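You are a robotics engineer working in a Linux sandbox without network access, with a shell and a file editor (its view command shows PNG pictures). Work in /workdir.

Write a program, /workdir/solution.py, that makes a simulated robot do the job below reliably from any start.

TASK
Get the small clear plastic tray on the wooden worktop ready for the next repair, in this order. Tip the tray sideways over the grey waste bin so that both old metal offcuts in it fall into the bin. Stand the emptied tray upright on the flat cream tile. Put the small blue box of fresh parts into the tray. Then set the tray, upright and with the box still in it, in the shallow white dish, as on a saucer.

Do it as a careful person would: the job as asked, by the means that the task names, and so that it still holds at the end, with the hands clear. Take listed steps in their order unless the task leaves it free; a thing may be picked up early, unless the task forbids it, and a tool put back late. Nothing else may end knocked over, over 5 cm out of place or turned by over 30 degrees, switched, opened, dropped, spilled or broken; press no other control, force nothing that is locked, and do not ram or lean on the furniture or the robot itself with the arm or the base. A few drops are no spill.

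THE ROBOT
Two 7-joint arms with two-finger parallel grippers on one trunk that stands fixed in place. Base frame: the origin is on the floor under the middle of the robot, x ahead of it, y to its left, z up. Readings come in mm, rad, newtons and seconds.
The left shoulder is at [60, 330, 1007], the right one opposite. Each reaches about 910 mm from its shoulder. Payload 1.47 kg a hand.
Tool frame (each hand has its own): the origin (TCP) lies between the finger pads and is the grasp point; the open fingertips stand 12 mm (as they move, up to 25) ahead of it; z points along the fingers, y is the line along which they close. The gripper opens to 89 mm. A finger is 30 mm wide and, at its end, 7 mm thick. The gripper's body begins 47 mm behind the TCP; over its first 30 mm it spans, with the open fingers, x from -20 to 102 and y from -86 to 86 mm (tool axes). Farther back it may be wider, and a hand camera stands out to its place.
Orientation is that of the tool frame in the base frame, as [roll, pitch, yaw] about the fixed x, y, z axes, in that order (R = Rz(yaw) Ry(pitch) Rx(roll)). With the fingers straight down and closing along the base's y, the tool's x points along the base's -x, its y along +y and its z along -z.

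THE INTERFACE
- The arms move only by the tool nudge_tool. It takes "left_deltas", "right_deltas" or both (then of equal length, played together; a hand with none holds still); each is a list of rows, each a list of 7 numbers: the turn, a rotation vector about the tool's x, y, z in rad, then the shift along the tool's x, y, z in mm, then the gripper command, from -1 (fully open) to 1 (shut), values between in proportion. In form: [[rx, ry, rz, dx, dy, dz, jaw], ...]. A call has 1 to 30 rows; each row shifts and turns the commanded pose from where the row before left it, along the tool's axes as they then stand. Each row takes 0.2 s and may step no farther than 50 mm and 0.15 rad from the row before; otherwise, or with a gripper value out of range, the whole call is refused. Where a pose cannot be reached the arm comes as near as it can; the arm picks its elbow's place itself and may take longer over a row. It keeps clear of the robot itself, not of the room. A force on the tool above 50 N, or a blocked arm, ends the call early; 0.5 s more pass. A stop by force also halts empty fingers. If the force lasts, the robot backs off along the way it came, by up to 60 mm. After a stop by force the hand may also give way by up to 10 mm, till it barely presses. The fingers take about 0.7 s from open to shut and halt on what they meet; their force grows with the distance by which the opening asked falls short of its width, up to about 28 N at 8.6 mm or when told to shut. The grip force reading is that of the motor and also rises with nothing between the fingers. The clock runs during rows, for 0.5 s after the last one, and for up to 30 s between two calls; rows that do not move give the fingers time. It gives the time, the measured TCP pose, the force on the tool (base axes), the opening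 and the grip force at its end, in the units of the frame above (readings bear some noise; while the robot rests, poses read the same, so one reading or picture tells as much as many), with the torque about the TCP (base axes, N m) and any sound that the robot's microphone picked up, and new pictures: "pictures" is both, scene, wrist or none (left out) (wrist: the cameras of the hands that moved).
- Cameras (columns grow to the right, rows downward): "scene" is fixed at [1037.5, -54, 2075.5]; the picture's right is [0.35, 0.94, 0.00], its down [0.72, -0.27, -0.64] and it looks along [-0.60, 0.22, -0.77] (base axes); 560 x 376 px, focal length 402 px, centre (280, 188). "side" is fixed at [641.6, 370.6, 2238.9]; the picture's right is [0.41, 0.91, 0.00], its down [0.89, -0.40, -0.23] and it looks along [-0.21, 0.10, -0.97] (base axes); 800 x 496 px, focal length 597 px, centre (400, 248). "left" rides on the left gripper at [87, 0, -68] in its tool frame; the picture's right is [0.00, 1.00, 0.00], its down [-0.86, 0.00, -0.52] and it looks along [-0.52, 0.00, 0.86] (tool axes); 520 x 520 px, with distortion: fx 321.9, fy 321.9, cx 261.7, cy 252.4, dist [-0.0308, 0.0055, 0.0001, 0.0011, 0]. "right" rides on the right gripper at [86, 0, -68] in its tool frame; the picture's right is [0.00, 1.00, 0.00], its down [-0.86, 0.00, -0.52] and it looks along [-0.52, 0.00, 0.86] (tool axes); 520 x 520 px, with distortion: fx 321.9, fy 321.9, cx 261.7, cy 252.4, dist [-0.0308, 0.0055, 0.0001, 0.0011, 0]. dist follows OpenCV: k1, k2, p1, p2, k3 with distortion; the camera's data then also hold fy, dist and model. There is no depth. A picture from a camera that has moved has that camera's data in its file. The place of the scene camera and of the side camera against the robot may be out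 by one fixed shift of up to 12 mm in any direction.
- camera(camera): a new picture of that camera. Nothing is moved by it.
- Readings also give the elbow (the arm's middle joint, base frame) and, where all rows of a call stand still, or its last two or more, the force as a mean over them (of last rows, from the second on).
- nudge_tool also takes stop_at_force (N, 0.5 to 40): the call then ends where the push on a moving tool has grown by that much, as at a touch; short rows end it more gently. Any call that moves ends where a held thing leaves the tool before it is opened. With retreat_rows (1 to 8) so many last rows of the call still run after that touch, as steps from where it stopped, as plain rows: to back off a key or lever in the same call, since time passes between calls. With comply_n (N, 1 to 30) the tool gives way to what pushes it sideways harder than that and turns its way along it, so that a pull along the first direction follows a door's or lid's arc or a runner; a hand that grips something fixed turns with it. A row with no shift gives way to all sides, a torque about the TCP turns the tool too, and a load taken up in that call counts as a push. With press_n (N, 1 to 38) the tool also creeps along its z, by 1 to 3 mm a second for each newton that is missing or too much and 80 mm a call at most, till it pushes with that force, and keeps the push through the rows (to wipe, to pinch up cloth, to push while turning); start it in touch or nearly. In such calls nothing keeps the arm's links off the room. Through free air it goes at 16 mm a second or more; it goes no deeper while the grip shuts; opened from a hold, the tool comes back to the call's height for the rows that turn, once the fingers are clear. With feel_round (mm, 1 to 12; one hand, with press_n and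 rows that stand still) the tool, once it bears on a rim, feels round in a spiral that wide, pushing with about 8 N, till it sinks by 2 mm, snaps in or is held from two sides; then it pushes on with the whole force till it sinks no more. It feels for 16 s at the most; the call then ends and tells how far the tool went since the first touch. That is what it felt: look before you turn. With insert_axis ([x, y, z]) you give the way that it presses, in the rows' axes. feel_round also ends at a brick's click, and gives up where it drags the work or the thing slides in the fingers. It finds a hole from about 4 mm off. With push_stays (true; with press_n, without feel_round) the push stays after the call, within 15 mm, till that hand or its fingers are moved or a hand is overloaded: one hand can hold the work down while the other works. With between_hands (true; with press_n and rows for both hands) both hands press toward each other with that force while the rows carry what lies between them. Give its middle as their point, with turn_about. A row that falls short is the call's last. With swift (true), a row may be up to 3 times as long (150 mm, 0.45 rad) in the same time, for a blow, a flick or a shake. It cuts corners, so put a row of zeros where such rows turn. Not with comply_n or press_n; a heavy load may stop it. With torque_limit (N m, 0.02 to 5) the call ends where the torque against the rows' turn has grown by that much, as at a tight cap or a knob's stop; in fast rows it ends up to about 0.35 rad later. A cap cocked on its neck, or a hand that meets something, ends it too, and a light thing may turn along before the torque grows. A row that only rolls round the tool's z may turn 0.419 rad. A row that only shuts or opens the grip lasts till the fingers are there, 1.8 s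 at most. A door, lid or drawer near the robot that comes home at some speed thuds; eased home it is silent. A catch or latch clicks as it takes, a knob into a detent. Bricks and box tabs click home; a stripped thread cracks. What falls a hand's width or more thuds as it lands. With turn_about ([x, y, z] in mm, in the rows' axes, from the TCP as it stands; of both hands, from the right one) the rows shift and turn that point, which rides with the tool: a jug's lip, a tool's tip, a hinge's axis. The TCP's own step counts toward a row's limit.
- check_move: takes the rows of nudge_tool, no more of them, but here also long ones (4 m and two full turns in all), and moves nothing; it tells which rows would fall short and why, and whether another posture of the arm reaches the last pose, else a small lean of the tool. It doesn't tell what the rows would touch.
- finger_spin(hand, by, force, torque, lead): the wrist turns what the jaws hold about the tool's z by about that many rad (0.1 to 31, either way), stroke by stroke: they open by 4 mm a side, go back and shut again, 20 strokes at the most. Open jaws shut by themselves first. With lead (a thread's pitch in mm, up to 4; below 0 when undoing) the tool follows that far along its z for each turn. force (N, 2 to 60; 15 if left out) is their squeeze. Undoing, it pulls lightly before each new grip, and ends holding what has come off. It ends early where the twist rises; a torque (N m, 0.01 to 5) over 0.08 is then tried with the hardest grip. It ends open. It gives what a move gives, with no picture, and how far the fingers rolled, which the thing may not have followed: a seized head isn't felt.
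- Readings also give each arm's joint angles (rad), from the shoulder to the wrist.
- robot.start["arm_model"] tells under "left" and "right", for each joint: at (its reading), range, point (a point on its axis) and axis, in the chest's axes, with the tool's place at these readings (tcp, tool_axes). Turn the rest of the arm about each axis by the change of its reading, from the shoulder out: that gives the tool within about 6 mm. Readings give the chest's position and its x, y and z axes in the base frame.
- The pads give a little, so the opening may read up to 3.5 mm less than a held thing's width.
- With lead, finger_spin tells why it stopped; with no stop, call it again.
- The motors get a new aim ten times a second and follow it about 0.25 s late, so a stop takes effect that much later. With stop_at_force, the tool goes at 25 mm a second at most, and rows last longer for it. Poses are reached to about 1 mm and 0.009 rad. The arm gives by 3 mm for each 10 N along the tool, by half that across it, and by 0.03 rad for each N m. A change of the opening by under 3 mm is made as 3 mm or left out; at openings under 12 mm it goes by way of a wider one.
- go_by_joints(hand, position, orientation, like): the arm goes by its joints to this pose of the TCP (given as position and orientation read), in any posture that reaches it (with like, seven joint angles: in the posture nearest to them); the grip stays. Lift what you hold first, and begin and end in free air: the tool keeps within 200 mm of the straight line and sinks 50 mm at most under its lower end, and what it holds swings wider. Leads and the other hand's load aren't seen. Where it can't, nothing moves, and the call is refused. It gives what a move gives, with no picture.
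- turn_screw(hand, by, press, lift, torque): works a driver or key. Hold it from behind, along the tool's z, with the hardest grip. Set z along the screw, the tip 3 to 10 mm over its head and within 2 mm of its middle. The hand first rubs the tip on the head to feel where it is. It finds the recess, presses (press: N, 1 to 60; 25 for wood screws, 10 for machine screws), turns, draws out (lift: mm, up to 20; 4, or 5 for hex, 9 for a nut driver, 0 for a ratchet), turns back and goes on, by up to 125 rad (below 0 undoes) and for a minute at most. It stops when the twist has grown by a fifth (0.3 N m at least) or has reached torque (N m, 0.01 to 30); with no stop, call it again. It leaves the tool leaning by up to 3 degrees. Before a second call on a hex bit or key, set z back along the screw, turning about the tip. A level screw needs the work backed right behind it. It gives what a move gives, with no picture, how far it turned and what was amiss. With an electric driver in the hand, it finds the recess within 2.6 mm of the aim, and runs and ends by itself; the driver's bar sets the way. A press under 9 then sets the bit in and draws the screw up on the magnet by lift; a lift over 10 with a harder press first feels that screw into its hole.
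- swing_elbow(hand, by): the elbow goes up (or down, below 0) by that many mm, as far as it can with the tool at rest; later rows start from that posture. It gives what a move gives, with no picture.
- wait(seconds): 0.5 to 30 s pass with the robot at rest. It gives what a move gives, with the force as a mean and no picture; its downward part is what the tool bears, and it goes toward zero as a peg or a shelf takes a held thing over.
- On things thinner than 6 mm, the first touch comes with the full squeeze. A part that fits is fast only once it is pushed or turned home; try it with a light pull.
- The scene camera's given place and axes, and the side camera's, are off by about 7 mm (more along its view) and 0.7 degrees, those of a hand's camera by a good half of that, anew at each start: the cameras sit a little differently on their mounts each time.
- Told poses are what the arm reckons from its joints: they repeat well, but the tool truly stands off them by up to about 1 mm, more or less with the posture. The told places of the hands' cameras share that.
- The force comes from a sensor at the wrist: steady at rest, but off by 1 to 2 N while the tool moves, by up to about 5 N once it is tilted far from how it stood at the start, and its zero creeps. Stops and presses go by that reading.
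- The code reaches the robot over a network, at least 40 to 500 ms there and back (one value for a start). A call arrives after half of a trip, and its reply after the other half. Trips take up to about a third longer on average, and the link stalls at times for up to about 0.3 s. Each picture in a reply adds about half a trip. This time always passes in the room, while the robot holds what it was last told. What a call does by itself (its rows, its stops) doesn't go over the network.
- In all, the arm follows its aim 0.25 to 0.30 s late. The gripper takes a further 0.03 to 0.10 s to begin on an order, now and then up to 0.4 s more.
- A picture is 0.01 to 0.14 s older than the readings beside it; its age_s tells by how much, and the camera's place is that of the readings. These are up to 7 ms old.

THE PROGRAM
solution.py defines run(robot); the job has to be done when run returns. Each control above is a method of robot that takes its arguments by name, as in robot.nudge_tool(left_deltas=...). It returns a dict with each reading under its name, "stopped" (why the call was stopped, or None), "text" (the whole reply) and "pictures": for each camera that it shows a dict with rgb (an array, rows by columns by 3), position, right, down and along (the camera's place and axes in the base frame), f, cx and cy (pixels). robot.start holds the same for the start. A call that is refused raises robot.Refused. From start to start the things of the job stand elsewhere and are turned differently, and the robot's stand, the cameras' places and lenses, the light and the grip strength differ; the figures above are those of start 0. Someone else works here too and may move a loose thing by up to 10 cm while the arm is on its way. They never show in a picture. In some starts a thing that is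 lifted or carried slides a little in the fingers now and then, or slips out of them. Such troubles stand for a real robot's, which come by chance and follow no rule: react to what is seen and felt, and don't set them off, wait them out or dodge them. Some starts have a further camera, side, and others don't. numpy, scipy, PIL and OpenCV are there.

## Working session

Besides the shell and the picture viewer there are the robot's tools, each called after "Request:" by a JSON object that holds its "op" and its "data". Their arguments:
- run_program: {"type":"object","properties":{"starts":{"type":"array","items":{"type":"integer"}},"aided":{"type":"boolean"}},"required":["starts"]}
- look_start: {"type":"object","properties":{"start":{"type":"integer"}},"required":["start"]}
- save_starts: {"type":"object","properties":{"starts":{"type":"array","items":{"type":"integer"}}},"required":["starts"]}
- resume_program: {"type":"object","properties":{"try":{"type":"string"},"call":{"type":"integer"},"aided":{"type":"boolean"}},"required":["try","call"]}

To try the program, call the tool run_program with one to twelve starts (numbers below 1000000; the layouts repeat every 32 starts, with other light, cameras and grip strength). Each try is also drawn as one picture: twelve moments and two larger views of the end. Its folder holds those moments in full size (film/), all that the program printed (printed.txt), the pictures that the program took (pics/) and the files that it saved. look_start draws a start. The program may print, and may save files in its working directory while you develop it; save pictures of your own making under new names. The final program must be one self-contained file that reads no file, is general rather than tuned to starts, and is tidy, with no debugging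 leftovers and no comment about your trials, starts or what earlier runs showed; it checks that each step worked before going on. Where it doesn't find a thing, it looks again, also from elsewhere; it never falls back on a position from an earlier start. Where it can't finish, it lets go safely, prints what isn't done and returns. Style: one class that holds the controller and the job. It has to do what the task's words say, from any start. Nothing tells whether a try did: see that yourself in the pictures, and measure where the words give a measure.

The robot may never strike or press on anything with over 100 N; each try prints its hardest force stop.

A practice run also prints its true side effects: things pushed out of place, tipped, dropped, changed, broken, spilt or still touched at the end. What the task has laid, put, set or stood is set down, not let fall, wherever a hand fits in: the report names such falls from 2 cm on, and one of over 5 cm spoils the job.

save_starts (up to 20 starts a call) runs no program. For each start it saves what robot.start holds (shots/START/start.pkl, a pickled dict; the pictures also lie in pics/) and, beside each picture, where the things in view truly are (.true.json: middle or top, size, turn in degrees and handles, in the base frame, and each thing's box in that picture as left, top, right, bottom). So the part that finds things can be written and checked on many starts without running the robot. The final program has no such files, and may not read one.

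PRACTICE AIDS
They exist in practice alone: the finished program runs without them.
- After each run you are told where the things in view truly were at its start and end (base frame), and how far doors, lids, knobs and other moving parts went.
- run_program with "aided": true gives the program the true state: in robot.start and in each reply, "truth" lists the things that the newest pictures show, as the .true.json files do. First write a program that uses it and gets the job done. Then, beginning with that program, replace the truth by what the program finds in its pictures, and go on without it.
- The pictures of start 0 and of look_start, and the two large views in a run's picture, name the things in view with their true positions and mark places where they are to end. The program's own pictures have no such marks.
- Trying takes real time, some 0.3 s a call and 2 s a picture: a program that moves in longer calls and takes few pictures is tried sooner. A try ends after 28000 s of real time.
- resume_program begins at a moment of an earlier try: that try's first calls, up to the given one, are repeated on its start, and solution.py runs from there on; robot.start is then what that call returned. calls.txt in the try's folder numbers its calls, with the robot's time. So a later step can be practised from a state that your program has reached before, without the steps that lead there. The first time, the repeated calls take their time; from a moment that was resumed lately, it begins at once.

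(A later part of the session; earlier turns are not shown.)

View /workdir/view/m.png

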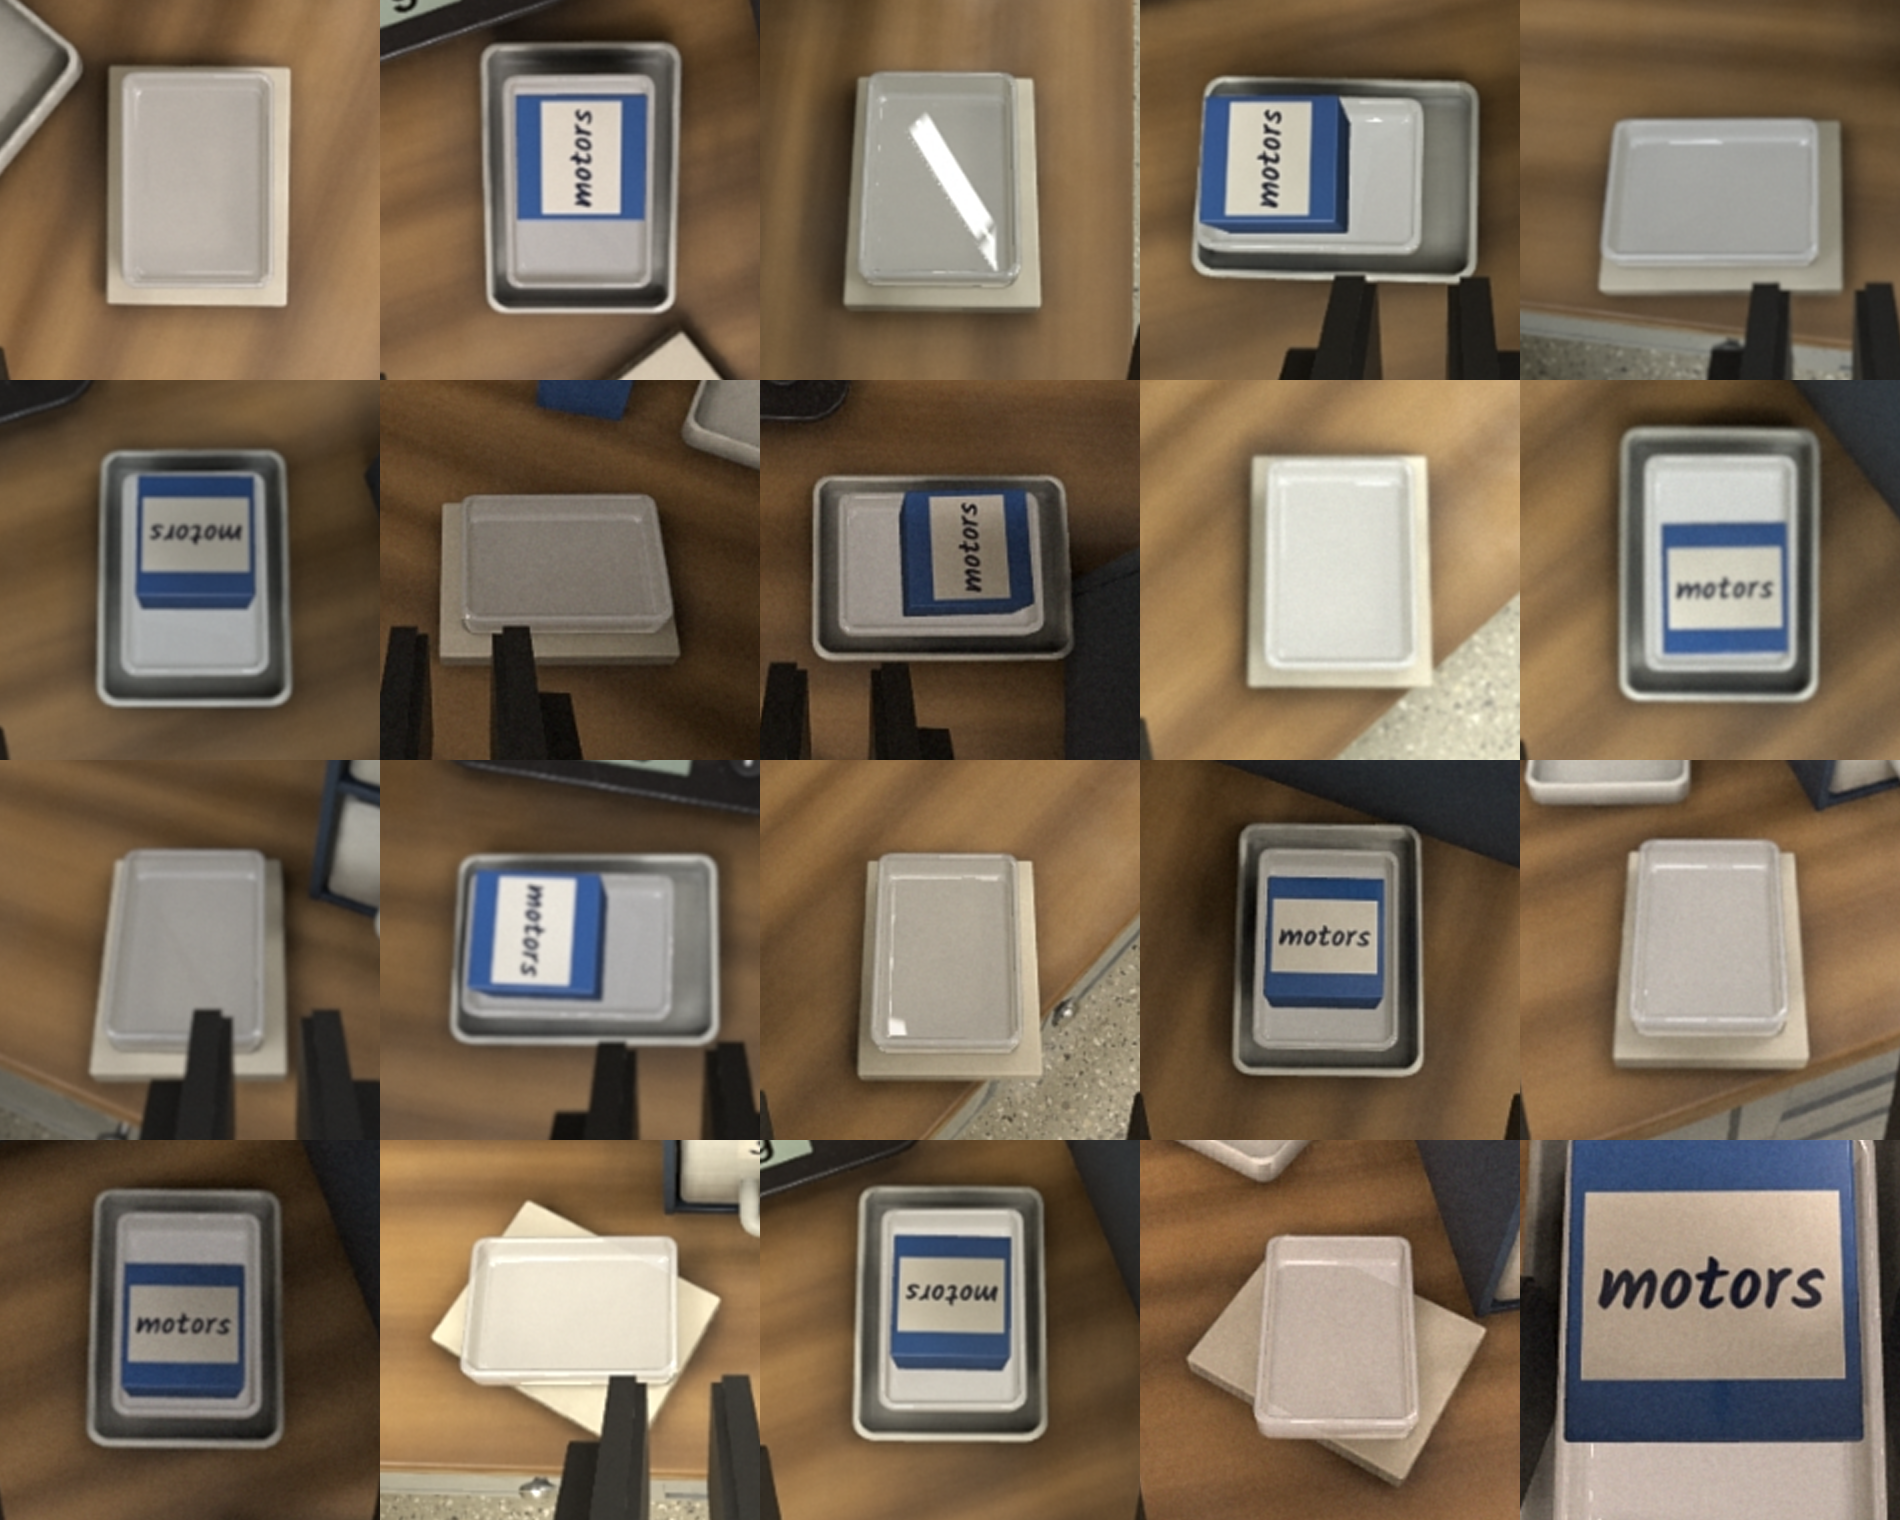

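```bash
cd /workdir && wc -l src/*.py dev/*.py && cat src/10_head.py
```

```text
  169 src/10_head.py
  500 src/20_arm.py
  220 src/30_see.py
   61 src/40_steps.py
  223 src/50_job.py
   37 src/55_look.py
  152 src/60_run.py
   34 dev/aid.py
   63 dev/base.py
   34 dev/e1.py
   36 dev/e2.py
 1529 total
"""Empty the parts tray into the bin, stand it on the tile, put the box in it and set it in the dish.

Lengths are in mm and angles in rad. A pose is a 4 x 4 matrix. A thing's own frame lies in the
middle of its foot, with x along its longer side and z upward.
"""
import itertools
from types import SimpleNamespace

import cv2
import numpy as np
from scipy.spatial.transform import Rotation

HANDS = ("left", "right")
OTHER = {"left": "right", "right": "left"}
UP = np.array([0.0, 0.0, 1.0])

# The things of the job: outer sizes, and the wall and floor of the two that are hollow.
SIZE = {"tray": (85, 60, 18), "tile": (100, 76, 12), "box": (48, 46, 34), "dish": (110, 80, 16)}
HOLLOW = ("tray", "dish")
WALL, FLOOR = 3.0, 4.0
# Heights are known better than places, so the fingers may pass this much nearer to a level surface.
SKIM = 1.5
BIN_HEIGHT, BIN_FOOT, BIN_RIM = 270.0, 95.0, 120.0

# The workbench, as lower and upper corners in its own frame: from the front corner of the
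# worktop, x along the front edge and y toward the wall.
WORKTOP_Z = 895.0
WORK_MIDDLE = np.array([420.0, 180.0, 0.0])
FURNITURE = {
    "worktop": ((0, 0, -30), (1500, 620, 0)),
    "cupboard": ((0, 0, -895), (1500, 620, -30)),
    "wall": ((-1500, 620, -895), (1500, 700, 1500)),
    "shelf": ((0, 360, 400), (1500, 620, 427)),
    "stock": ((180, 385, 427), (1500, 620, 485)),
    "cabinet": ((581, 117, 0), (1090, 300, 230)),
    "handles": ((612, 85, 0), (1060, 117, 205)),
}
# The robot's own plate, mast and head, in the base frame.
STAND = (((-130, -450, 600), (150, 450, 750)), ((-100, -40, 750), (-20, 40, 1480)), ((-140, -90, 1450), (60, 90, 1700)))


# ---------------------------------------------------------------------------------- geometry

def pose(position=(0, 0, 0), turn=(0, 0, 0)):
    """Poses from positions and rotation vectors; both may be stacked."""
    position, turn = np.broadcast_arrays(np.asarray(position, float), np.asarray(turn, float))
    result = np.zeros(position.shape[:-1] + (4, 4))
    turns = Rotation.from_rotvec(turn.reshape(-1, 3).copy()).as_matrix()
    result[..., :3, :3] = turns.reshape(position.shape + (3,))
    result[..., :3, 3] = position
    result[..., 3, 3] = 1
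    return result


def upright(position, yaw):
    return pose(position, np.multiply.outer(yaw, UP))


def inverse(frame):
    return np.linalg.inv(frame)


def transform(frame, points):
    return np.asarray(points, float) @ np.swapaxes(frame[..., :3, :3], -1, -2) + frame[..., None, :3, 3]


def shifted(frame, offset):
    return pose(offset) @ frame


def turned(frame, turn):
    """The pose turned about its own origin by a rotation vector in base axes."""
    result = pose(turn=turn) @ frame
    result[..., :3, 3] = frame[..., :3, 3]
    return result


def yaw_of(frame):
    return np.arctan2(frame[..., 1, 0], frame[..., 0, 0])


def lean_of(frame):
    return np.arccos(np.clip(frame[..., 2, 2], -1, 1))


def wrap(angle, period=2 * np.pi):
    return (angle + period / 2) % period - period / 2


def length(vectors):
    return np.linalg.norm(vectors, axis=-1)


def difference(start, end):
    """The shift and the rotation vector, in base axes, that lead from one pose to another."""
    turn = end[..., :3, :3] @ np.swapaxes(start[..., :3, :3], -1, -2)
    vector = Rotation.from_matrix(turn.reshape(-1, 3, 3)).as_rotvec().reshape(turn.shape[:-1])
    return end[..., :3, 3] - start[..., :3, 3], vector


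def near(first, second, shift, turn):
    offset, vector = difference(first, second)
    return length(offset) < shift and length(vector) < turn


def grid(*axes):
    return np.stack(np.meshgrid(*axes, indexing="ij"), -1).reshape(-1, len(axes))


def solid(frame, low, high, kind="block"):
    """A block, an open-topped block ("hollow") or the bin's cone ("bin"), between two corners."""
    low, high = np.asarray(low, float), np.asarray(high, float)
    centre = frame @ pose((low + high) / 2)
    return SimpleNamespace(frame=centre, back=inverse(centre), half=(high - low) / 2, kind=kind)


def thing_solid(name, frame):
    if name == "bin":
        return solid(frame, (-BIN_RIM, -BIN_RIM, 0), (BIN_RIM, BIN_RIM, BIN_HEIGHT), "bin")
    x, y, z = SIZE[name]
    return solid(frame, (-x / 2, -y / 2, 0), (x / 2, y / 2, z), "hollow" if name in HOLLOW else "block")


def distance(solids, points):
    """The distance of each point from the nearest solid; negative within one."""
    flat = np.ascontiguousarray(np.reshape(points, (-1, 3)).T, np.float32)
    nearest = np.full(flat.shape[1], 1e4, np.float32)
    for body in solids:
        back, half = body.back.astype(np.float32), body.half.astype(np.float32)
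        local = back[:3, :3] @ flat + back[:3, 3:]
        beyond = np.abs(local) - half[:, None]
        if body.kind == "bin":
            flare = np.clip(local[2] / half[2] + 1, 0, 2) * (BIN_RIM - BIN_FOOT) / 2
            beyond = np.stack([np.abs(np.hypot(local[0], local[1]) - BIN_FOOT - flare + 5) - 5, beyond[2]])
        gap = np.sqrt((np.maximum(beyond, 0) ** 2).sum(0)) + np.minimum(beyond.max(0), 0)
        if body.kind == "hollow":
            above_floor = local[2] + half[2] - FLOOR + SKIM
            from_wall = np.hypot(np.maximum(-beyond[:2].max(0) - WALL, 0), np.maximum(beyond[2], 0))
            inside = beyond[:2].max(0) < -WALL
            gap = np.where(inside, np.minimum(above_floor, from_wall), gap)
        np.minimum(nearest, gap, out=nearest)
    return nearest.reshape(np.shape(points)[:-1])


def entry(low, high, start, rays):
    """How far along each ray it enters the block between two corners; infinite where it misses."""
    enter, leave = 0, np.inf
    for axis in range(3):
        rate = 1 / (rays[..., axis] + 1e-9)
        first, second = (low[axis] - start[..., axis]) * rate, (high[axis] - start[..., axis]) * rate
        enter, leave = np.maximum(enter, np.minimum(first, second)), np.minimum(leave, np.maximum(first, second))
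    return np.where(enter < leave, enter, np.inf)


def hidden(solids, eye, points):
    """Which points a solid hides from the eye."""
    result = np.zeros(np.shape(points)[:-1], bool)
    for body in solids:
        start = transform(body.back, [eye])[0]
        rays = transform(body.back, points) - start
        if body.kind == "bin":
            for share in np.linspace(0, 1, 12):
                along = ((2 * share - 1) * body.half[2] - start[2]) / (rays[..., 2] + 1e-9)
                radius = length(start[:2] + along[..., None] * rays[..., :2])
                result |= (radius < BIN_FOOT + share * (BIN_RIM - BIN_FOOT) + 5) & (along > 0) & (along < 0.99)
        else:
            result |= entry(-body.half, body.half, start, rays) < 1 - 2 / length(rays)
    return result
```

```bash
cd /workdir && cat src/20_arm.py
```

```text
# ----------------------------------------------------------------------------- arm and hand

GAP_OPEN = 88.8
# Chains of spheres over the right arm's links, from the shoulder with all joints at zero:
# (joint that carries it, radius, points). The left arm is its mirror image.
LINKS = (
    (0, 52, ((0, 0, -200), (0, 0, 0))),
    (1, 45, ((0, 75, 0), (0, 75, 110), (0, 0, 110), (0, 0, 180))),
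    (2, 44, ((20, 15, 230), (52, 35, 293), (52, -60, 293))),
    (3, 44, ((15, -70, 335), (-25, -72, 378), (-25, 0, 378), (-25, 0, 480))),
    (4, 39, ((-25, -25, 515), (-25, -55, 560), (-25, -52, 635))),
    (5, 41, ((-25, 15, 635), (-101, 0, 632), (-101, 0, 700))),
    (5, 38, ((-60, 3, 655), (-60, 3, 656))),
    (5, 25, ((-118, 0, 618), (-118, 0, 619))),
)
# Spheres (x, y, z, radius) over the hand's body and camera, in the tool frame.
PALM = np.array([(90, 0, -78, 21), (60, 0, -103, 9), (-37, 0, -89, 22), (-37, 0, -107, 22), (0, 0, -165, 39),
                 (5, 0, -69, 25)] + [(x, side * y, z, radius) for side in (-1, 1) for x, y, z, radius in (
                     (5, 27, -70, 25), (-10, 40, -57, 10), (20, 40, -57, 10), (2, 18, -100, 33),
                     (0, 11, -133, 37), (0, 45, -158, 12))], float)
# Spheres over a finger, from the middle of its pad's end.
FINGER = np.array([(x, 3.5, -3, 3.5) for x in (-12, 0, 12)]
                  + [(x, 6, z, 6) for x in (-9.5, 9.5) for z in (-14, -26, -38)] + [(0, 6, -50, 13)], float)
# Joint ranges narrower than the arm's own keep it off the stretched and the folded postures.
EASY_LOW = np.array([-2.9, -1.6, -2.9, 0.35, -2.9, -1.3, -2.9])
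EASY_HIGH = np.array([2.9, 1.6, 2.9, 2.52, 2.9, 2.7, 2.9])


def fingertip(gap):
    """How far the fingertips stand ahead of the TCP: the fingers swing on 55 mm links."""
    return np.sqrt(55 ** 2 - (gap / 2 - 9) ** 2) - 30


def hand_spheres(gaps):
    gaps = np.asarray(gaps, float)
    finger = FINGER + np.column_stack([0 * gaps, gaps / 2, fingertip(gaps), 0 * gaps])[:, None]
    known = (0, 13, 45, 71, 89)
    knuckle = np.column_stack([0 * gaps, np.interp(gaps, known, (43, 50, 62, 71, 76)),
                               np.interp(gaps, known, (-43, -44, -48, -57, -65)), 0 * gaps + 10])[:, None]
    finger = np.concatenate([finger, knuckle, (knuckle + finger[:, -1:]) / 2], 1)
    return np.concatenate([np.tile(PALM, (len(gaps), 1, 1)), finger, finger * (1, -1, 1, 1)], 1)


def hand_solids(tool, gap):
    """Blocks around what the hand's camera sees of the hand."""
    tip, blocks = fingertip(gap), [((-20, -55, -150), (31, 55, -45))]
    for low, high in (((-16.5, gap / 2 - 1, tip - 50), (16.5, gap / 2 + 14, tip + 1.5)),
                      ((-14, gap / 2 - 6, -85), (14, gap / 2 + 45, tip - 40))):
        blocks += [(low, high), ((low[0], -high[1], low[2]), (high[0], -low[1], high[2]))]
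    return [solid(tool, *block) for block in blocks]


def tool_pose(reading, hand):
    return pose(reading[hand + "_position"], Rotation.from_euler("xyz", reading[hand + "_orientation"]).as_rotvec())


def camera_pose(picture):
    axes = np.column_stack([picture["right"], picture["down"], picture["along"]])
    return pose(picture["position"], Rotation.from_matrix(axes).as_rotvec())


def make_arm(start, hand):
    """The arm's joint axes, tool and body spheres in the base frame, with all joints at zero."""
    model = start["arm_model"][hand]
    chest = pose(start["chest position"])
    chest[:3, :3] = np.transpose(start["chest axes"])
    axes = np.array(model["axis"]) @ chest[:3, :3].T
    arm = SimpleNamespace(hand=hand, axes=axes / length(axes)[:, None], points=transform(chest, model["point"]))
    undo = link_poses(arm, -np.array([model["at"]]))[0]
    arm.axes = (undo[:, :3, :3] @ arm.axes[..., None])[..., 0]
    arm.points = transform(undo, arm.points[:, None])[:, 0]
    tool_turn = Rotation.from_matrix(np.transpose(model["tool_axes"])).as_rotvec()
    arm.tool = undo[6] @ chest @ pose(model["tcp"], tool_turn)
    mirror = (1, -1 if hand == "left" else 1, 1)
    spheres = []
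    for joint, radius, chain in LINKS:
        chain = np.array(chain) * mirror + arm.points[0]
        spheres.append((joint, *chain[0], radius))
        for first, last in zip(chain, chain[1:]):
            count = int(round(length(last - first) / 42))
            spheres += [(joint, *point, radius) for point in np.linspace(first, last, count + 1)[1:]]
    spheres = np.array(spheres)
    arm.carrier, arm.centres, arm.radii = spheres[:, 0].astype(int), spheres[:, 1:4], spheres[:, 4]
    arm.rest = np.array(start[hand + "_joint angles"])
    arm.camera = inverse(tool_pose(start, hand)) @ camera_pose(start["pictures"][hand])
    return arm


def link_poses(arm, joints):
    links = np.zeros((len(joints), 7, 4, 4))
    cross = np.cross(np.eye(3), arm.axes[:, None])
    sine, cosine = np.sin(joints)[..., None, None], np.cos(joints)[..., None, None]
    links[..., :3, :3] = np.eye(3) + sine * cross + (1 - cosine) * (cross @ cross)
    links[..., :3, 3] = arm.points - (links[..., :3, :3] * arm.points[:, None]).sum(-1)
    links[..., 3, 3] = 1
    for joint in range(1, 7):
        links[:, joint] = links[:, joint - 1] @ links[:, joint]
    return links


def arm_centres(arm, links):
    return np.concatenate([transform(links[:, joint], arm.centres[arm.carrier == joint]) for joint in range(6)], 1)


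def same_posture(arm, first, second):
    centres = arm_centres(arm, link_poses(arm, np.array([first, second])))
    return length(centres[0] - centres[1]).max() < 25 and np.abs(first - second)[4:].max() < 0.5


def solve_joints(arm, goals, joints, rounds):
    """Least joint motion toward the tool poses, as the arm itself moves; and which were reached."""
    for last in np.arange(rounds + 1) == rounds:
        links = link_poses(arm, joints)
        tools = links[:, 6] @ arm.tool
        twist = np.cross(tools[:, :3, :3], goals[..., :3, :3], axis=-2).sum(-1) / 2
        error = np.concatenate([(goals[..., :3, 3] - tools[:, :3, 3]) / 300, twist], 1)
        if last:
            facing = (tools[:, :3, :3] * goals[..., :3, :3]).sum((1, 2)) > 2
            return joints, facing & (length(error) < 0.004)
        axes = (links[..., :3, :3] * arm.axes[:, None]).sum(-1)
        pivots = (links[..., :3, :3] * arm.points[:, None]).sum(-1) + links[..., :3, 3]
        columns = np.concatenate([np.cross(axes, tools[:, None, :3, 3] - pivots) / 300, axes], 2)
        damping = np.eye(6) * (1e-4 + 0.02 * length(error) ** 2)[:, None, None]
        step = (columns @ np.linalg.solve(np.swapaxes(columns, 1, 2) @ columns + damping, error[..., None]))[..., 0]
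        step *= np.minimum(1, 0.5 / (np.abs(step).max(1, keepdims=True) + 1e-9))
        joints = np.clip(joints + step, EASY_LOW, EASY_HIGH)


def rows_through(start, goals, step):
    """Rows without their gripper command that lead through the poses, starting and ending gently."""
    poses = np.array([start, *goals])
    shifts, turns = difference(poses[:-1], poses[1:])
    marks = np.concatenate([[0], np.cumsum(np.maximum(length(shifts), 300 * length(turns)) / step + 1e-6)])
    speeds = np.ones(int(marks[-1]) + 2)
    speeds[[0, -1]] = 0.5
    places = np.concatenate([[0], np.cumsum(speeds)]) * marks[-1] / speeds.sum()
    legs = np.clip(np.searchsorted(marks, places) - 1, 0, len(goals) - 1)
    shares = ((places - marks[legs]) / np.diff(marks)[legs])[:, None]
    poses = shifted(turned(poses[legs], shares * turns[legs]), shares * shifts[legs])
    shifts, turns = difference(np.eye(4), inverse(poses[:-1]) @ poses[1:])
    return np.hstack([turns, shifts])


def arm_solids(arm, joints):
    """Blocks around an arm that stands still."""
    links = link_poses(arm, np.array([joints]))
    hand = hand_spheres([GAP_OPEN])[0]
    centres = np.concatenate([arm_centres(arm, links)[0], transform(links[0, 6] @ arm.tool, hand[:, :3])])
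    radii = np.concatenate([arm.radii, hand[:, 3]])[:, None]
    groups = np.concatenate([arm.carrier, np.full(len(hand), 6)])
    return [solid(np.eye(4), (centres - radii)[part].min(0), (centres + radii)[part].max(0))
            for part in (groups <= 1, (groups == 2) | (groups == 3), (groups == 4) | (groups == 5), groups == 6)]


# ---------------------------------------------------------------------------------- planning
#
# Ways of moving are weighed many at a time. A set of plans is a dict of arrays with one row for
# each plan: its joints, tool pose, finger gap and cost so far, the poses it has passed ("path"),
# and, where it has to do with a thing, the tool's pose in that thing's frame ("grip").
#
# Room is the distance from obstacles, stretched for the parts that are meant to work near
# small things, so that one limit serves for the arm, the hand and the fingers.

ABOVE, RELEASE = 42.0, 9.0
# How high over a thing's foot the fingertips hold it; on the box they stay over the tray's rim.
TIPS = {"tray": 2.0, "dish": 3.0, "box": 17.0}
# How far over its place a thing may be let go where the fingers have no room to open lower down.
DROPS = np.array([0.0, 13.0])
POUR_TILTS = np.radians((0, 45, 90, 130))


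def choose(plans, index):
    return {key: value[index] for key, value in plans.items()}


def count(plans):
    return len(plans["cost"])


def repeat(plans, times):
    return choose(plans, np.repeat(np.arange(count(plans)), times))


def cheapest(plans, number, per=None, each=3):
    """The cheapest plans; with per, only so many of those that share that field's value."""
    plans = choose(plans, np.argsort(plans["cost"]))
    if per and count(plans):
        order = np.argsort(plans[per], kind="stable")
        rank = np.arange(len(order)) - np.searchsorted(plans[per][order], plans[per][order])
        plans = choose(plans, np.sort(order[rank < each]))
    return choose(plans, slice(number))


def promising(plans, number, random):
    """A draw of so many plans that favours the cheap ones but keeps their variety."""
    return choose(plans, np.argsort(plans["cost"] - random.gumbel(0, 1.5, count(plans)))[:number])


def refine(attempt, plans, knobs, random, budget):
    """The cheapest results of attempt(plans), which reads so many numbers from -1 to 1 in their field "knobs".

    The knobs are set at random first, and then to values near those that did well.
    """
    sources = np.resize(np.argsort(plans["cost"]), 2 * budget * bool(count(plans)))
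    settings, best = random.uniform(-1, 1, (len(sources), knobs)), None
    for spread in (0.3, 0.15, None):
        results = attempt({**choose(plans, sources), "knobs": settings, "source": sources})
        best = results if best is None else {key: np.concatenate([best[key], results[key]]) for key in best}
        best = cheapest(best, budget, "source")
        if not spread or not count(best):
            return best
        parents = np.resize(np.arange(min(count(best), 25)), budget // 2)
        sources = best["source"][parents]
        settings = np.clip(best["knobs"][parents] + random.normal(0, spread, (len(parents), knobs)), -1, 1)


def hand_room(world, tools, gaps, grips=None, held=None):
    centres, radii = transform(tools, hand_spheres(gaps)[..., :3]), hand_spheres([0])[0, :, 3]
    stretch = np.where(radii < 7, 6.0, 2.5)
    if held:
        x, y, z = SIZE[held]
        corners = grid(np.linspace(2 - x / 2, x / 2 - 2, 4), np.linspace(2 - y / 2, y / 2 - 2, 3), (7, z - 2))
        centres = np.concatenate([centres, transform(tools @ inverse(grips), corners)], 1)
        radii, stretch = np.append(radii, np.full(len(corners), 2)), np.append(stretch, np.full(len(corners), 6))
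    tall, low = (distance(solids, centres) - radii for solids in (world.tall, world.low))
    return (stretch * np.minimum(tall / 2, low)).min(1)


def room(arm, world, joints, gaps, grips=None, held=None):
    links = link_poses(arm, joints)
    tools, centres = links[:, 6] @ arm.tool, arm_centres(arm, links)
    moving = arm.carrier >= 2
    tall, low = (distance(solids, centres[:, moving]) - arm.radii[moving] for solids in (world.tall, world.low))
    palm = np.vstack([PALM[:6], (0, 0, -10, 60)])
    others = arm.carrier <= 3
    own = length(transform(tools, palm[:, :3])[:, :, None] - centres[:, None, others]) - palm[:, 3:] - arm.radii[others]
    camera = length(transform(tools, palm[:1, :3]) - centres[:, arm.carrier == 4]) - palm[0, 3] - 39
    return np.minimum.reduce([tall.min(1), 1.5 * low.min(1), own.min((1, 2)) - 15, camera.min(1),
                              hand_room(world, tools, gaps, grips, held)])


def strain(joints, space):
    """What it costs to stand so near to obstacles and to the ends of the joints' ranges."""
    slack = np.minimum(joints - EASY_LOW, EASY_HIGH - joints).min(1)
    return (20 / np.maximum(space, 1)) ** 2 + 1.5 * ramp(slack, 0.35, 0)


def in_range(arm, tools):
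    return length(tools[:, :3, 3] - 247 * tools[:, :3, 2] - arm.points[0]) < 720


def find_postures(arm, world, plans, random):
    """The plans with joints that put the tool at its pose clear of everything, in several postures each."""
    plans = choose(plans, in_range(arm, plans["tool"]))
    plans = choose(plans, hand_room(world, plans["tool"], plans["gap"]) > world.least)
    plans = repeat(plans, min(700 // max(count(plans), 1) + 6, 60))
    seeds = random.normal((0, 0.3, 0, 1.6, 0, 0.7, 0), (0.6, 0.4, 0.6, 0.4, 1.0, 0.8, 1.5), (count(plans), 7))
    toward = plans["tool"][:, :3, 3] - arm.points[0]
    seeds[:, 0] += np.arctan2(toward[:, 1], toward[:, 0]) * arm.axes[0, 2]
    plans["joints"], reached = solve_joints(arm, plans["tool"], np.clip(seeds, EASY_LOW, EASY_HIGH), 22)
    plans = choose(plans, reached)
    space = room(arm, world, plans["joints"], plans["gap"])
    plans["worst"] = strain(plans["joints"], space)
    plans["cost"] = plans["cost"] + plans["worst"] + 0.1 * (plans["joints"][:, [0, 2, 4]] ** 2).sum(1)
    plans["path"] = plans["tool"][:, None]
    return choose(plans, space > world.least)


def follow(arm, world, plans, goals, held=None):
    """The plans that can go on straight to their goal poses, as they stand there.

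    What is held should stay over the worktop, where a fall does least harm.
    """
    goals = np.broadcast_to(goals, plans["tool"].shape)
    shift, turn = difference(plans["tool"], goals)
    steps = np.ceil(np.maximum(length(shift) / 22, length(turn) / 0.1) + 1e-6)
    joints, worst, risk = plans["joints"].copy(), np.zeros(count(plans)), np.zeros(count(plans))
    alive = np.ones(count(plans), bool)
    for step in itertools.count(1):
        on = np.flatnonzero(alive & (steps >= step))
        if not len(on):
            break
        share = (step / steps[on])[:, None]
        tools = shifted(turned(plans["tool"][on], share * turn[on]), share * shift[on])
        moved, reached = solve_joints(arm, tools, joints[on], 3)
        space = room(arm, world, moved, plans["gap"][on], plans["grip"][on], held)
        jump = np.abs(moved - joints[on]).max(1)
        worst[on] = np.maximum(worst[on], strain(moved, space) + 3 * ramp(jump, 0.15, 0.4))
        alive[on], joints[on] = reached & (space > world.least) & (jump < 0.4), moved
        if held:
            x, y, z = transform(inverse(world.bench), tools[:, :3, 3]).T
            risk[on] += 0.25 * ramp(np.minimum(x, y), 45, -15)
    cost = plans["cost"] + np.maximum(worst - plans["worst"], 0) + 0.1 * worst + 0.02 * steps + risk
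    worst = np.maximum(worst, plans["worst"])
    path = np.concatenate([plans["path"], goals[:, None]], 1)
    return choose({**plans, "joints": joints, "tool": goals, "cost": cost, "worst": worst, "path": path}, alive)


def travel(arm, world, plans, key, held):
    """The plans that can reach the poses in their field key, over a point that their first four knobs set."""
    shift, turn = difference(plans["tool"], plans[key])
    knobs = plans["knobs"]
    share = np.clip(0.5 - shift[:, 2:] / 400 + 0.5 * knobs[:, :1], 0, 1)
    offset = share * shift + 110 * knobs[:, 1:4] * np.abs(knobs[:, 1:4])
    offset[:, 2] = np.maximum(shift[:, 2], 0) + 70 * knobs[:, 3] ** 3
    plans = follow(arm, world, plans, shifted(turned(plans["tool"], share * turn), offset), held)
    return follow(arm, world, plans, plans[key], held)


def grips_for(name):
    """Tool poses on a thing, and their gaps.

    The tool leans within the plane of the gripped faces. A thing is taken across its width
    or, if it is hollow, by pinching a wall.
    """
    x, y, _ = SIZE[name]
    holds = []
    for turn in range(4):
        heading, width = turn * np.pi / 2, (y, x)[turn % 2]
        if width < 70:
            holds.append((heading, (width - 46) * np.array([-np.cos(heading), -np.sin(heading)]) * (name in HOLLOW), width, 76, 0))
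        if name in HOLLOW:
            wall = np.array([-np.sin(heading), np.cos(heading)]) * (width - WALL) / 2
            holds += [(heading, side * wall, WALL, 16, 3) for side in (-1, 1)]
    rows = []
    for (heading, place, width, gap, cost), lean in itertools.product(holds, np.radians(np.arange(-20, 71, 10))):
        grip = upright((*place, 0), heading) @ pose(turn=(0, -lean, 0)) @ pose(turn=(np.pi, 0, 0))
        contact = (-15 * np.clip(lean / 0.5, -1, 1), 0, fingertip(width) - 5)
        grip[:2, 3] -= (grip[:3, :3] @ contact)[:2]
        tips = FLOOR + 1.5 if width == WALL else TIPS[name]
        grip[2, 3] = tips + fingertip(width) * np.cos(lean) + 15 * abs(np.sin(lean))
        rows.append((grip, width, gap, cost + (lean - 0.45) ** 2 + (lean < -0.1)))
    grips, widths, gaps, costs = (np.array(column, float) for column in zip(*rows))
    return {"grip": grips, "width": widths, "gap": gaps, "cost": costs}


def twisted(grips, skews, widths):
    """The grips turned about the upright through their fingertips."""
    tips = grips @ pose(np.multiply.outer(fingertip(widths) - 5, UP))
    return turned(tips, np.multiply.outer(skews, UP)) @ inverse(tips) @ grips


def drawn_back(tools, back):
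    return tools @ pose(np.multiply.outer(-back, UP))


def skewed(grips, skews):
    """Each grip at each of these angles to the thing. Closing takes up most of a small angle."""
    grips = repeat(grips, len(skews))
    skews, pinched = np.resize(skews, count(grips)), grips["width"] == WALL
    small = np.abs(skews) < 0.5
    grips["open"] = twisted(grips["grip"], skews, grips["width"])
    grips["grip"] = twisted(grips["grip"], skews * np.where(small, 0.35, 1) * ~pinched, grips["width"])
    grips["gap"] = np.minimum(grips["gap"] + 30 * np.abs(skews), 86)
    grips["cost"], grips["kind"] = grips["cost"] + 8 * np.abs(skews), np.arange(len(skews))
    return choose(grips, small | ~pinched)


def room_to_open(world, tools, widths):
    return np.minimum(hand_room(world, tools, widths), hand_room(world, tools, widths + RELEASE))


def plan_ends(arm, world, plans, spots):
    """Each plan with each of the spots, (pose, cost), at which its hand could let the thing go."""
    plans = repeat(plans, len(spots) * len(DROPS))
    plans["spot"], drops = np.arange(count(plans)) // len(DROPS) % len(spots), np.resize(DROPS, count(plans))
    frames, costs = (np.array(column)[plans["spot"]] for column in zip(*spots))
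    plans["place"], plans["end"] = frames, shifted(frames @ plans["grip"], np.outer(drops, UP))
    fits = in_range(arm, plans["end"])
    fits[fits] = room_to_open(world, plans["end"][fits], plans["width"][fits]) > world.least
    plans["cost"] = plans["cost"] + costs + drops / 5
    return choose(plans, fits & ~((drops > 0) & np.roll(fits, 1)))


def in_sight(arm, tools, points):
    """Which of the points the hand's camera has in its picture, clear of the open fingers."""
    local = transform(inverse(tools), points)
    ahead = transform(inverse(arm.camera), local)
    framed = (np.abs(ahead[..., :2]).max(-1) < 0.7 * ahead[..., 2]) & (length(ahead) < 600)
    return framed & ~hidden(hand_solids(np.eye(4), GAP_OPEN), arm.camera[:3, 3], local)


def plan_reach(arm, world, grips, frame, random):
    """Plans that stand at a grip on the thing. Their path leads back out, to where the approach begins."""
    plans = find_postures(arm, world, {**grips, "tool": frame @ grips["open"]}, random)
    plans = repeat(promising(plans, 150, random), 2)
    plans["gripping"] = plans["joints"]
    plans["origin"], plans["back"] = np.arange(count(plans)) // 2, np.resize((90.0, 25.0), count(plans))
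    plans["cost"] = plans["cost"] - plans["back"] / 100
    plans = follow(arm, world, plans, shifted(plans["tool"], ABOVE * UP))
    plans = follow(arm, world, plans, drawn_back(plans["tool"], plans["back"]))
    plans = cheapest(plans, 150, "origin", 1)
    return {**plans, "origin": np.arange(count(plans))}


def plan_lift(arm, world, reaches, step):
    """The same plans with the thing gripped and lifted."""
    plans = {**reaches, "joints": reaches["gripping"], "tool": reaches["path"][:, 0], "gap": reaches["width"],
             "path": reaches["path"][:, :1]}
    plans = follow(arm, world, plans, shifted(plans["tool"], step.lift * UP))
    return follow(arm, world, plans, shifted(plans["tool"], step.lift / 2 * UP), step.name)


def plan_set_down(arm, world, plans, step, spots, random, budget):
    """The plans that can carry the held thing to one of the spots and lower it there.

    They pause on the way, where the thing leaves the camera a view of its place.
    """
    def attempt(plans):
        plans["look"] = plans["above"] = shifted(plans["place"] @ plans["grip"], step.lift * UP)
        if step.host:
            plans["look"] = shifted(plans["above"], (plans["knobs"][:, 4:] + UP) * (80, 80, 50))
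            points = transform(plans["place"], grid((-45, 0, 45), (-35, 0, 35), [0]))
            eyes = (plans["grip"] @ arm.camera)[:, None, :3, 3]
            rays = transform(plans["grip"] @ inverse(plans["look"]), points) - eyes
            covered = entry((-x / 2, -y / 2, 0), (x / 2, y / 2, z), eyes, rays) < 1
            plans["cost"] = plans["cost"] + 4 * ramp((in_sight(arm, plans["look"], points) & ~covered).mean(1), 0.6, 0)
        plans = travel(arm, world, choose(plans, in_range(arm, plans["look"])), "look", step.name)
        for key in ("above", "end"):
            plans = follow(arm, world, plans, plans[key], step.name)
        return plans

    x, y, z = SIZE[step.name]
    return refine(attempt, promising(plan_ends(arm, world, plans, spots), 2 * budget, random), 7, random, budget)


def plan_pour(arm, world, plans, bin_frame, random, budget):
    """The plans that can bring the tray over the bin, tip it over sideways and right it again.

    Held across its width, it tips toward a corner away from the hand, so that the offcuts fall
    clear of the fingers.
    """
    def attempt(plans):
        grips, pinched = plans["grip"], plans["width"] < 2 * WALL
        roll, first, last, x, y, rise, lift = plans["knobs"][:, 4:].T
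        side = np.where(pinched, -np.sign((grips[:, :2, 3] * grips[:, :2, 1]).sum(1)), np.sign(roll))
        spout = np.arctan2(grips[:, 1, 1], grips[:, 0, 1]) + np.pi / 2 - side * (0.7 + np.abs(roll) * (0.3 + 0.6 * pinched))
        lips = np.column_stack([40 * np.cos(spout), 36 * np.sin(spout), 0 * spout + SIZE["tray"][2]])
        tipped = pose(turn=np.outer(POUR_TILTS, (0, 1, 0))) @ (inverse(upright(lips, spout)) @ grips)[:, None]
        first = bearing + 1.1 * first - yaw_of(tipped[:, 0])
        last = bearing + 1.1 * last - np.arctan2(tipped[:, -1, 1, 2], tipped[:, -1, 0, 2])
        share = POUR_TILTS / POUR_TILTS[-1]
        heights = BIN_HEIGHT + np.outer(65 + 30 * lift, 1 - share) + np.outer(90 + 80 * rise, share)
        places = bin_frame[:3, 3] + 25 * np.column_stack([x, y, 0 * x])[:, None] + heights[..., None] * UP
        plans["pour"] = upright(places, first[:, None] + np.outer(wrap(last - first), share)) @ tipped
        plans["level"], full = plans["pour"][:, 0], plans["pour"][:, -1]
        plans["cost"] = plans["cost"] + rise + 0.3 * np.hypot(x, y)
        plans = choose(plans, in_range(arm, plans["level"]) & in_range(arm, full))
        plans = choose(plans, hand_room(world, plans["pour"][:, -1], plans["gap"], plans["grip"], "tray") > 2 * world.least)
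        plans = travel(arm, world, plans, "level", "tray")
        for stage in (1, 2, 3, 2, 1, 0):
            plans = follow(arm, world, plans, plans["pour"][:, stage], "tray")
        return plans

    bearing = np.arctan2(*(bin_frame[:3, 3] - arm.points[0])[1::-1])
    return refine(attempt, plans, 11, random, budget)


def plan_look(arm, world, points, weights, random):
    """Plans whose camera looks down on the points, cheaper for the weight of those that it shows."""
    number = 250
    aims = pose(random.choice(points, number, p=weights / weights.sum()), random.normal(0, 0.3, (number, 3)) * (1, 1, 0))
    cameras = aims @ upright((0, 0, 0), random.uniform(-np.pi, np.pi, number)) @ pose(turn=(np.pi - 0.2, 0, 0))
    tools = drawn_back(cameras, random.uniform(280, 480, number)) @ inverse(arm.camera)
    plans = find_postures(arm, world, {"tool": tools, "gap": np.full(number, GAP_OPEN), "cost": np.zeros(number)}, random)
    plans = promising(plans, 100, random)
    plans["shown"] = in_sight(arm, plans["tool"], points)
    for shown, camera in zip(plans["shown"], plans["tool"] @ arm.camera):
        shown &= ~hidden(world.tall, camera[:3, 3], points)
    plans["cost"] = plans["cost"] - 20 * plans["shown"] @ weights / weights.sum()
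    return cheapest(plans, 1)


def plan_route(arm, world, start, goal, gap, random):
    """Postures that lead from start to goal by straight moves of the joints, or None."""
    def rate(first, last):
        first, last = np.broadcast_arrays(first, last)
        postures = np.linspace(first, last, 24, axis=1).reshape(-1, 7)
        space = room(arm, world, postures, np.full(len(postures), gap)).reshape(len(first), -1)
        cost = np.abs(last - first) @ (1, 1, 0.5, 0.7, 0.3, 0.3, 0.15) + ((30 / np.maximum(space, 1)) ** 2).mean(1)
        return np.where(space.min(1) > least, cost, np.inf)

    least = min(2 * world.least, room(arm, world, np.array([start, goal]), np.full(2, gap)).min() - 2)
    if rate(start[None], goal[None])[0] < np.inf:
        return [goal]
    vias = start + np.clip(random.uniform(-0.3, 1.3, (500, 1)), 0, 1) * (goal - start)
    vias += random.normal((0, -1, 0, 0, 0, 0, 0), 1.2, vias.shape) * random.uniform(0.1, 0.5, (len(vias), 1))
    vias = np.clip(vias, EASY_LOW, EASY_HIGH)
    vias = vias[room(arm, world, vias, np.full(len(vias), gap)) > 3 * world.least][:250]
    if not len(vias):
        return None
    out, home = rate(start, vias), rate(vias, goal)
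    if (out + home).min() < np.inf:
        return [vias[(out + home).argmin()], goal]
    first, second = grid(np.argsort(out)[:20], np.argsort(home)[:20]).T
    total = out[first] + rate(vias[first], vias[second]) + home[second]
    best = total.argmin()
    return [vias[first[best]], vias[second[best]], goal] if total[best] < np.inf else None
```

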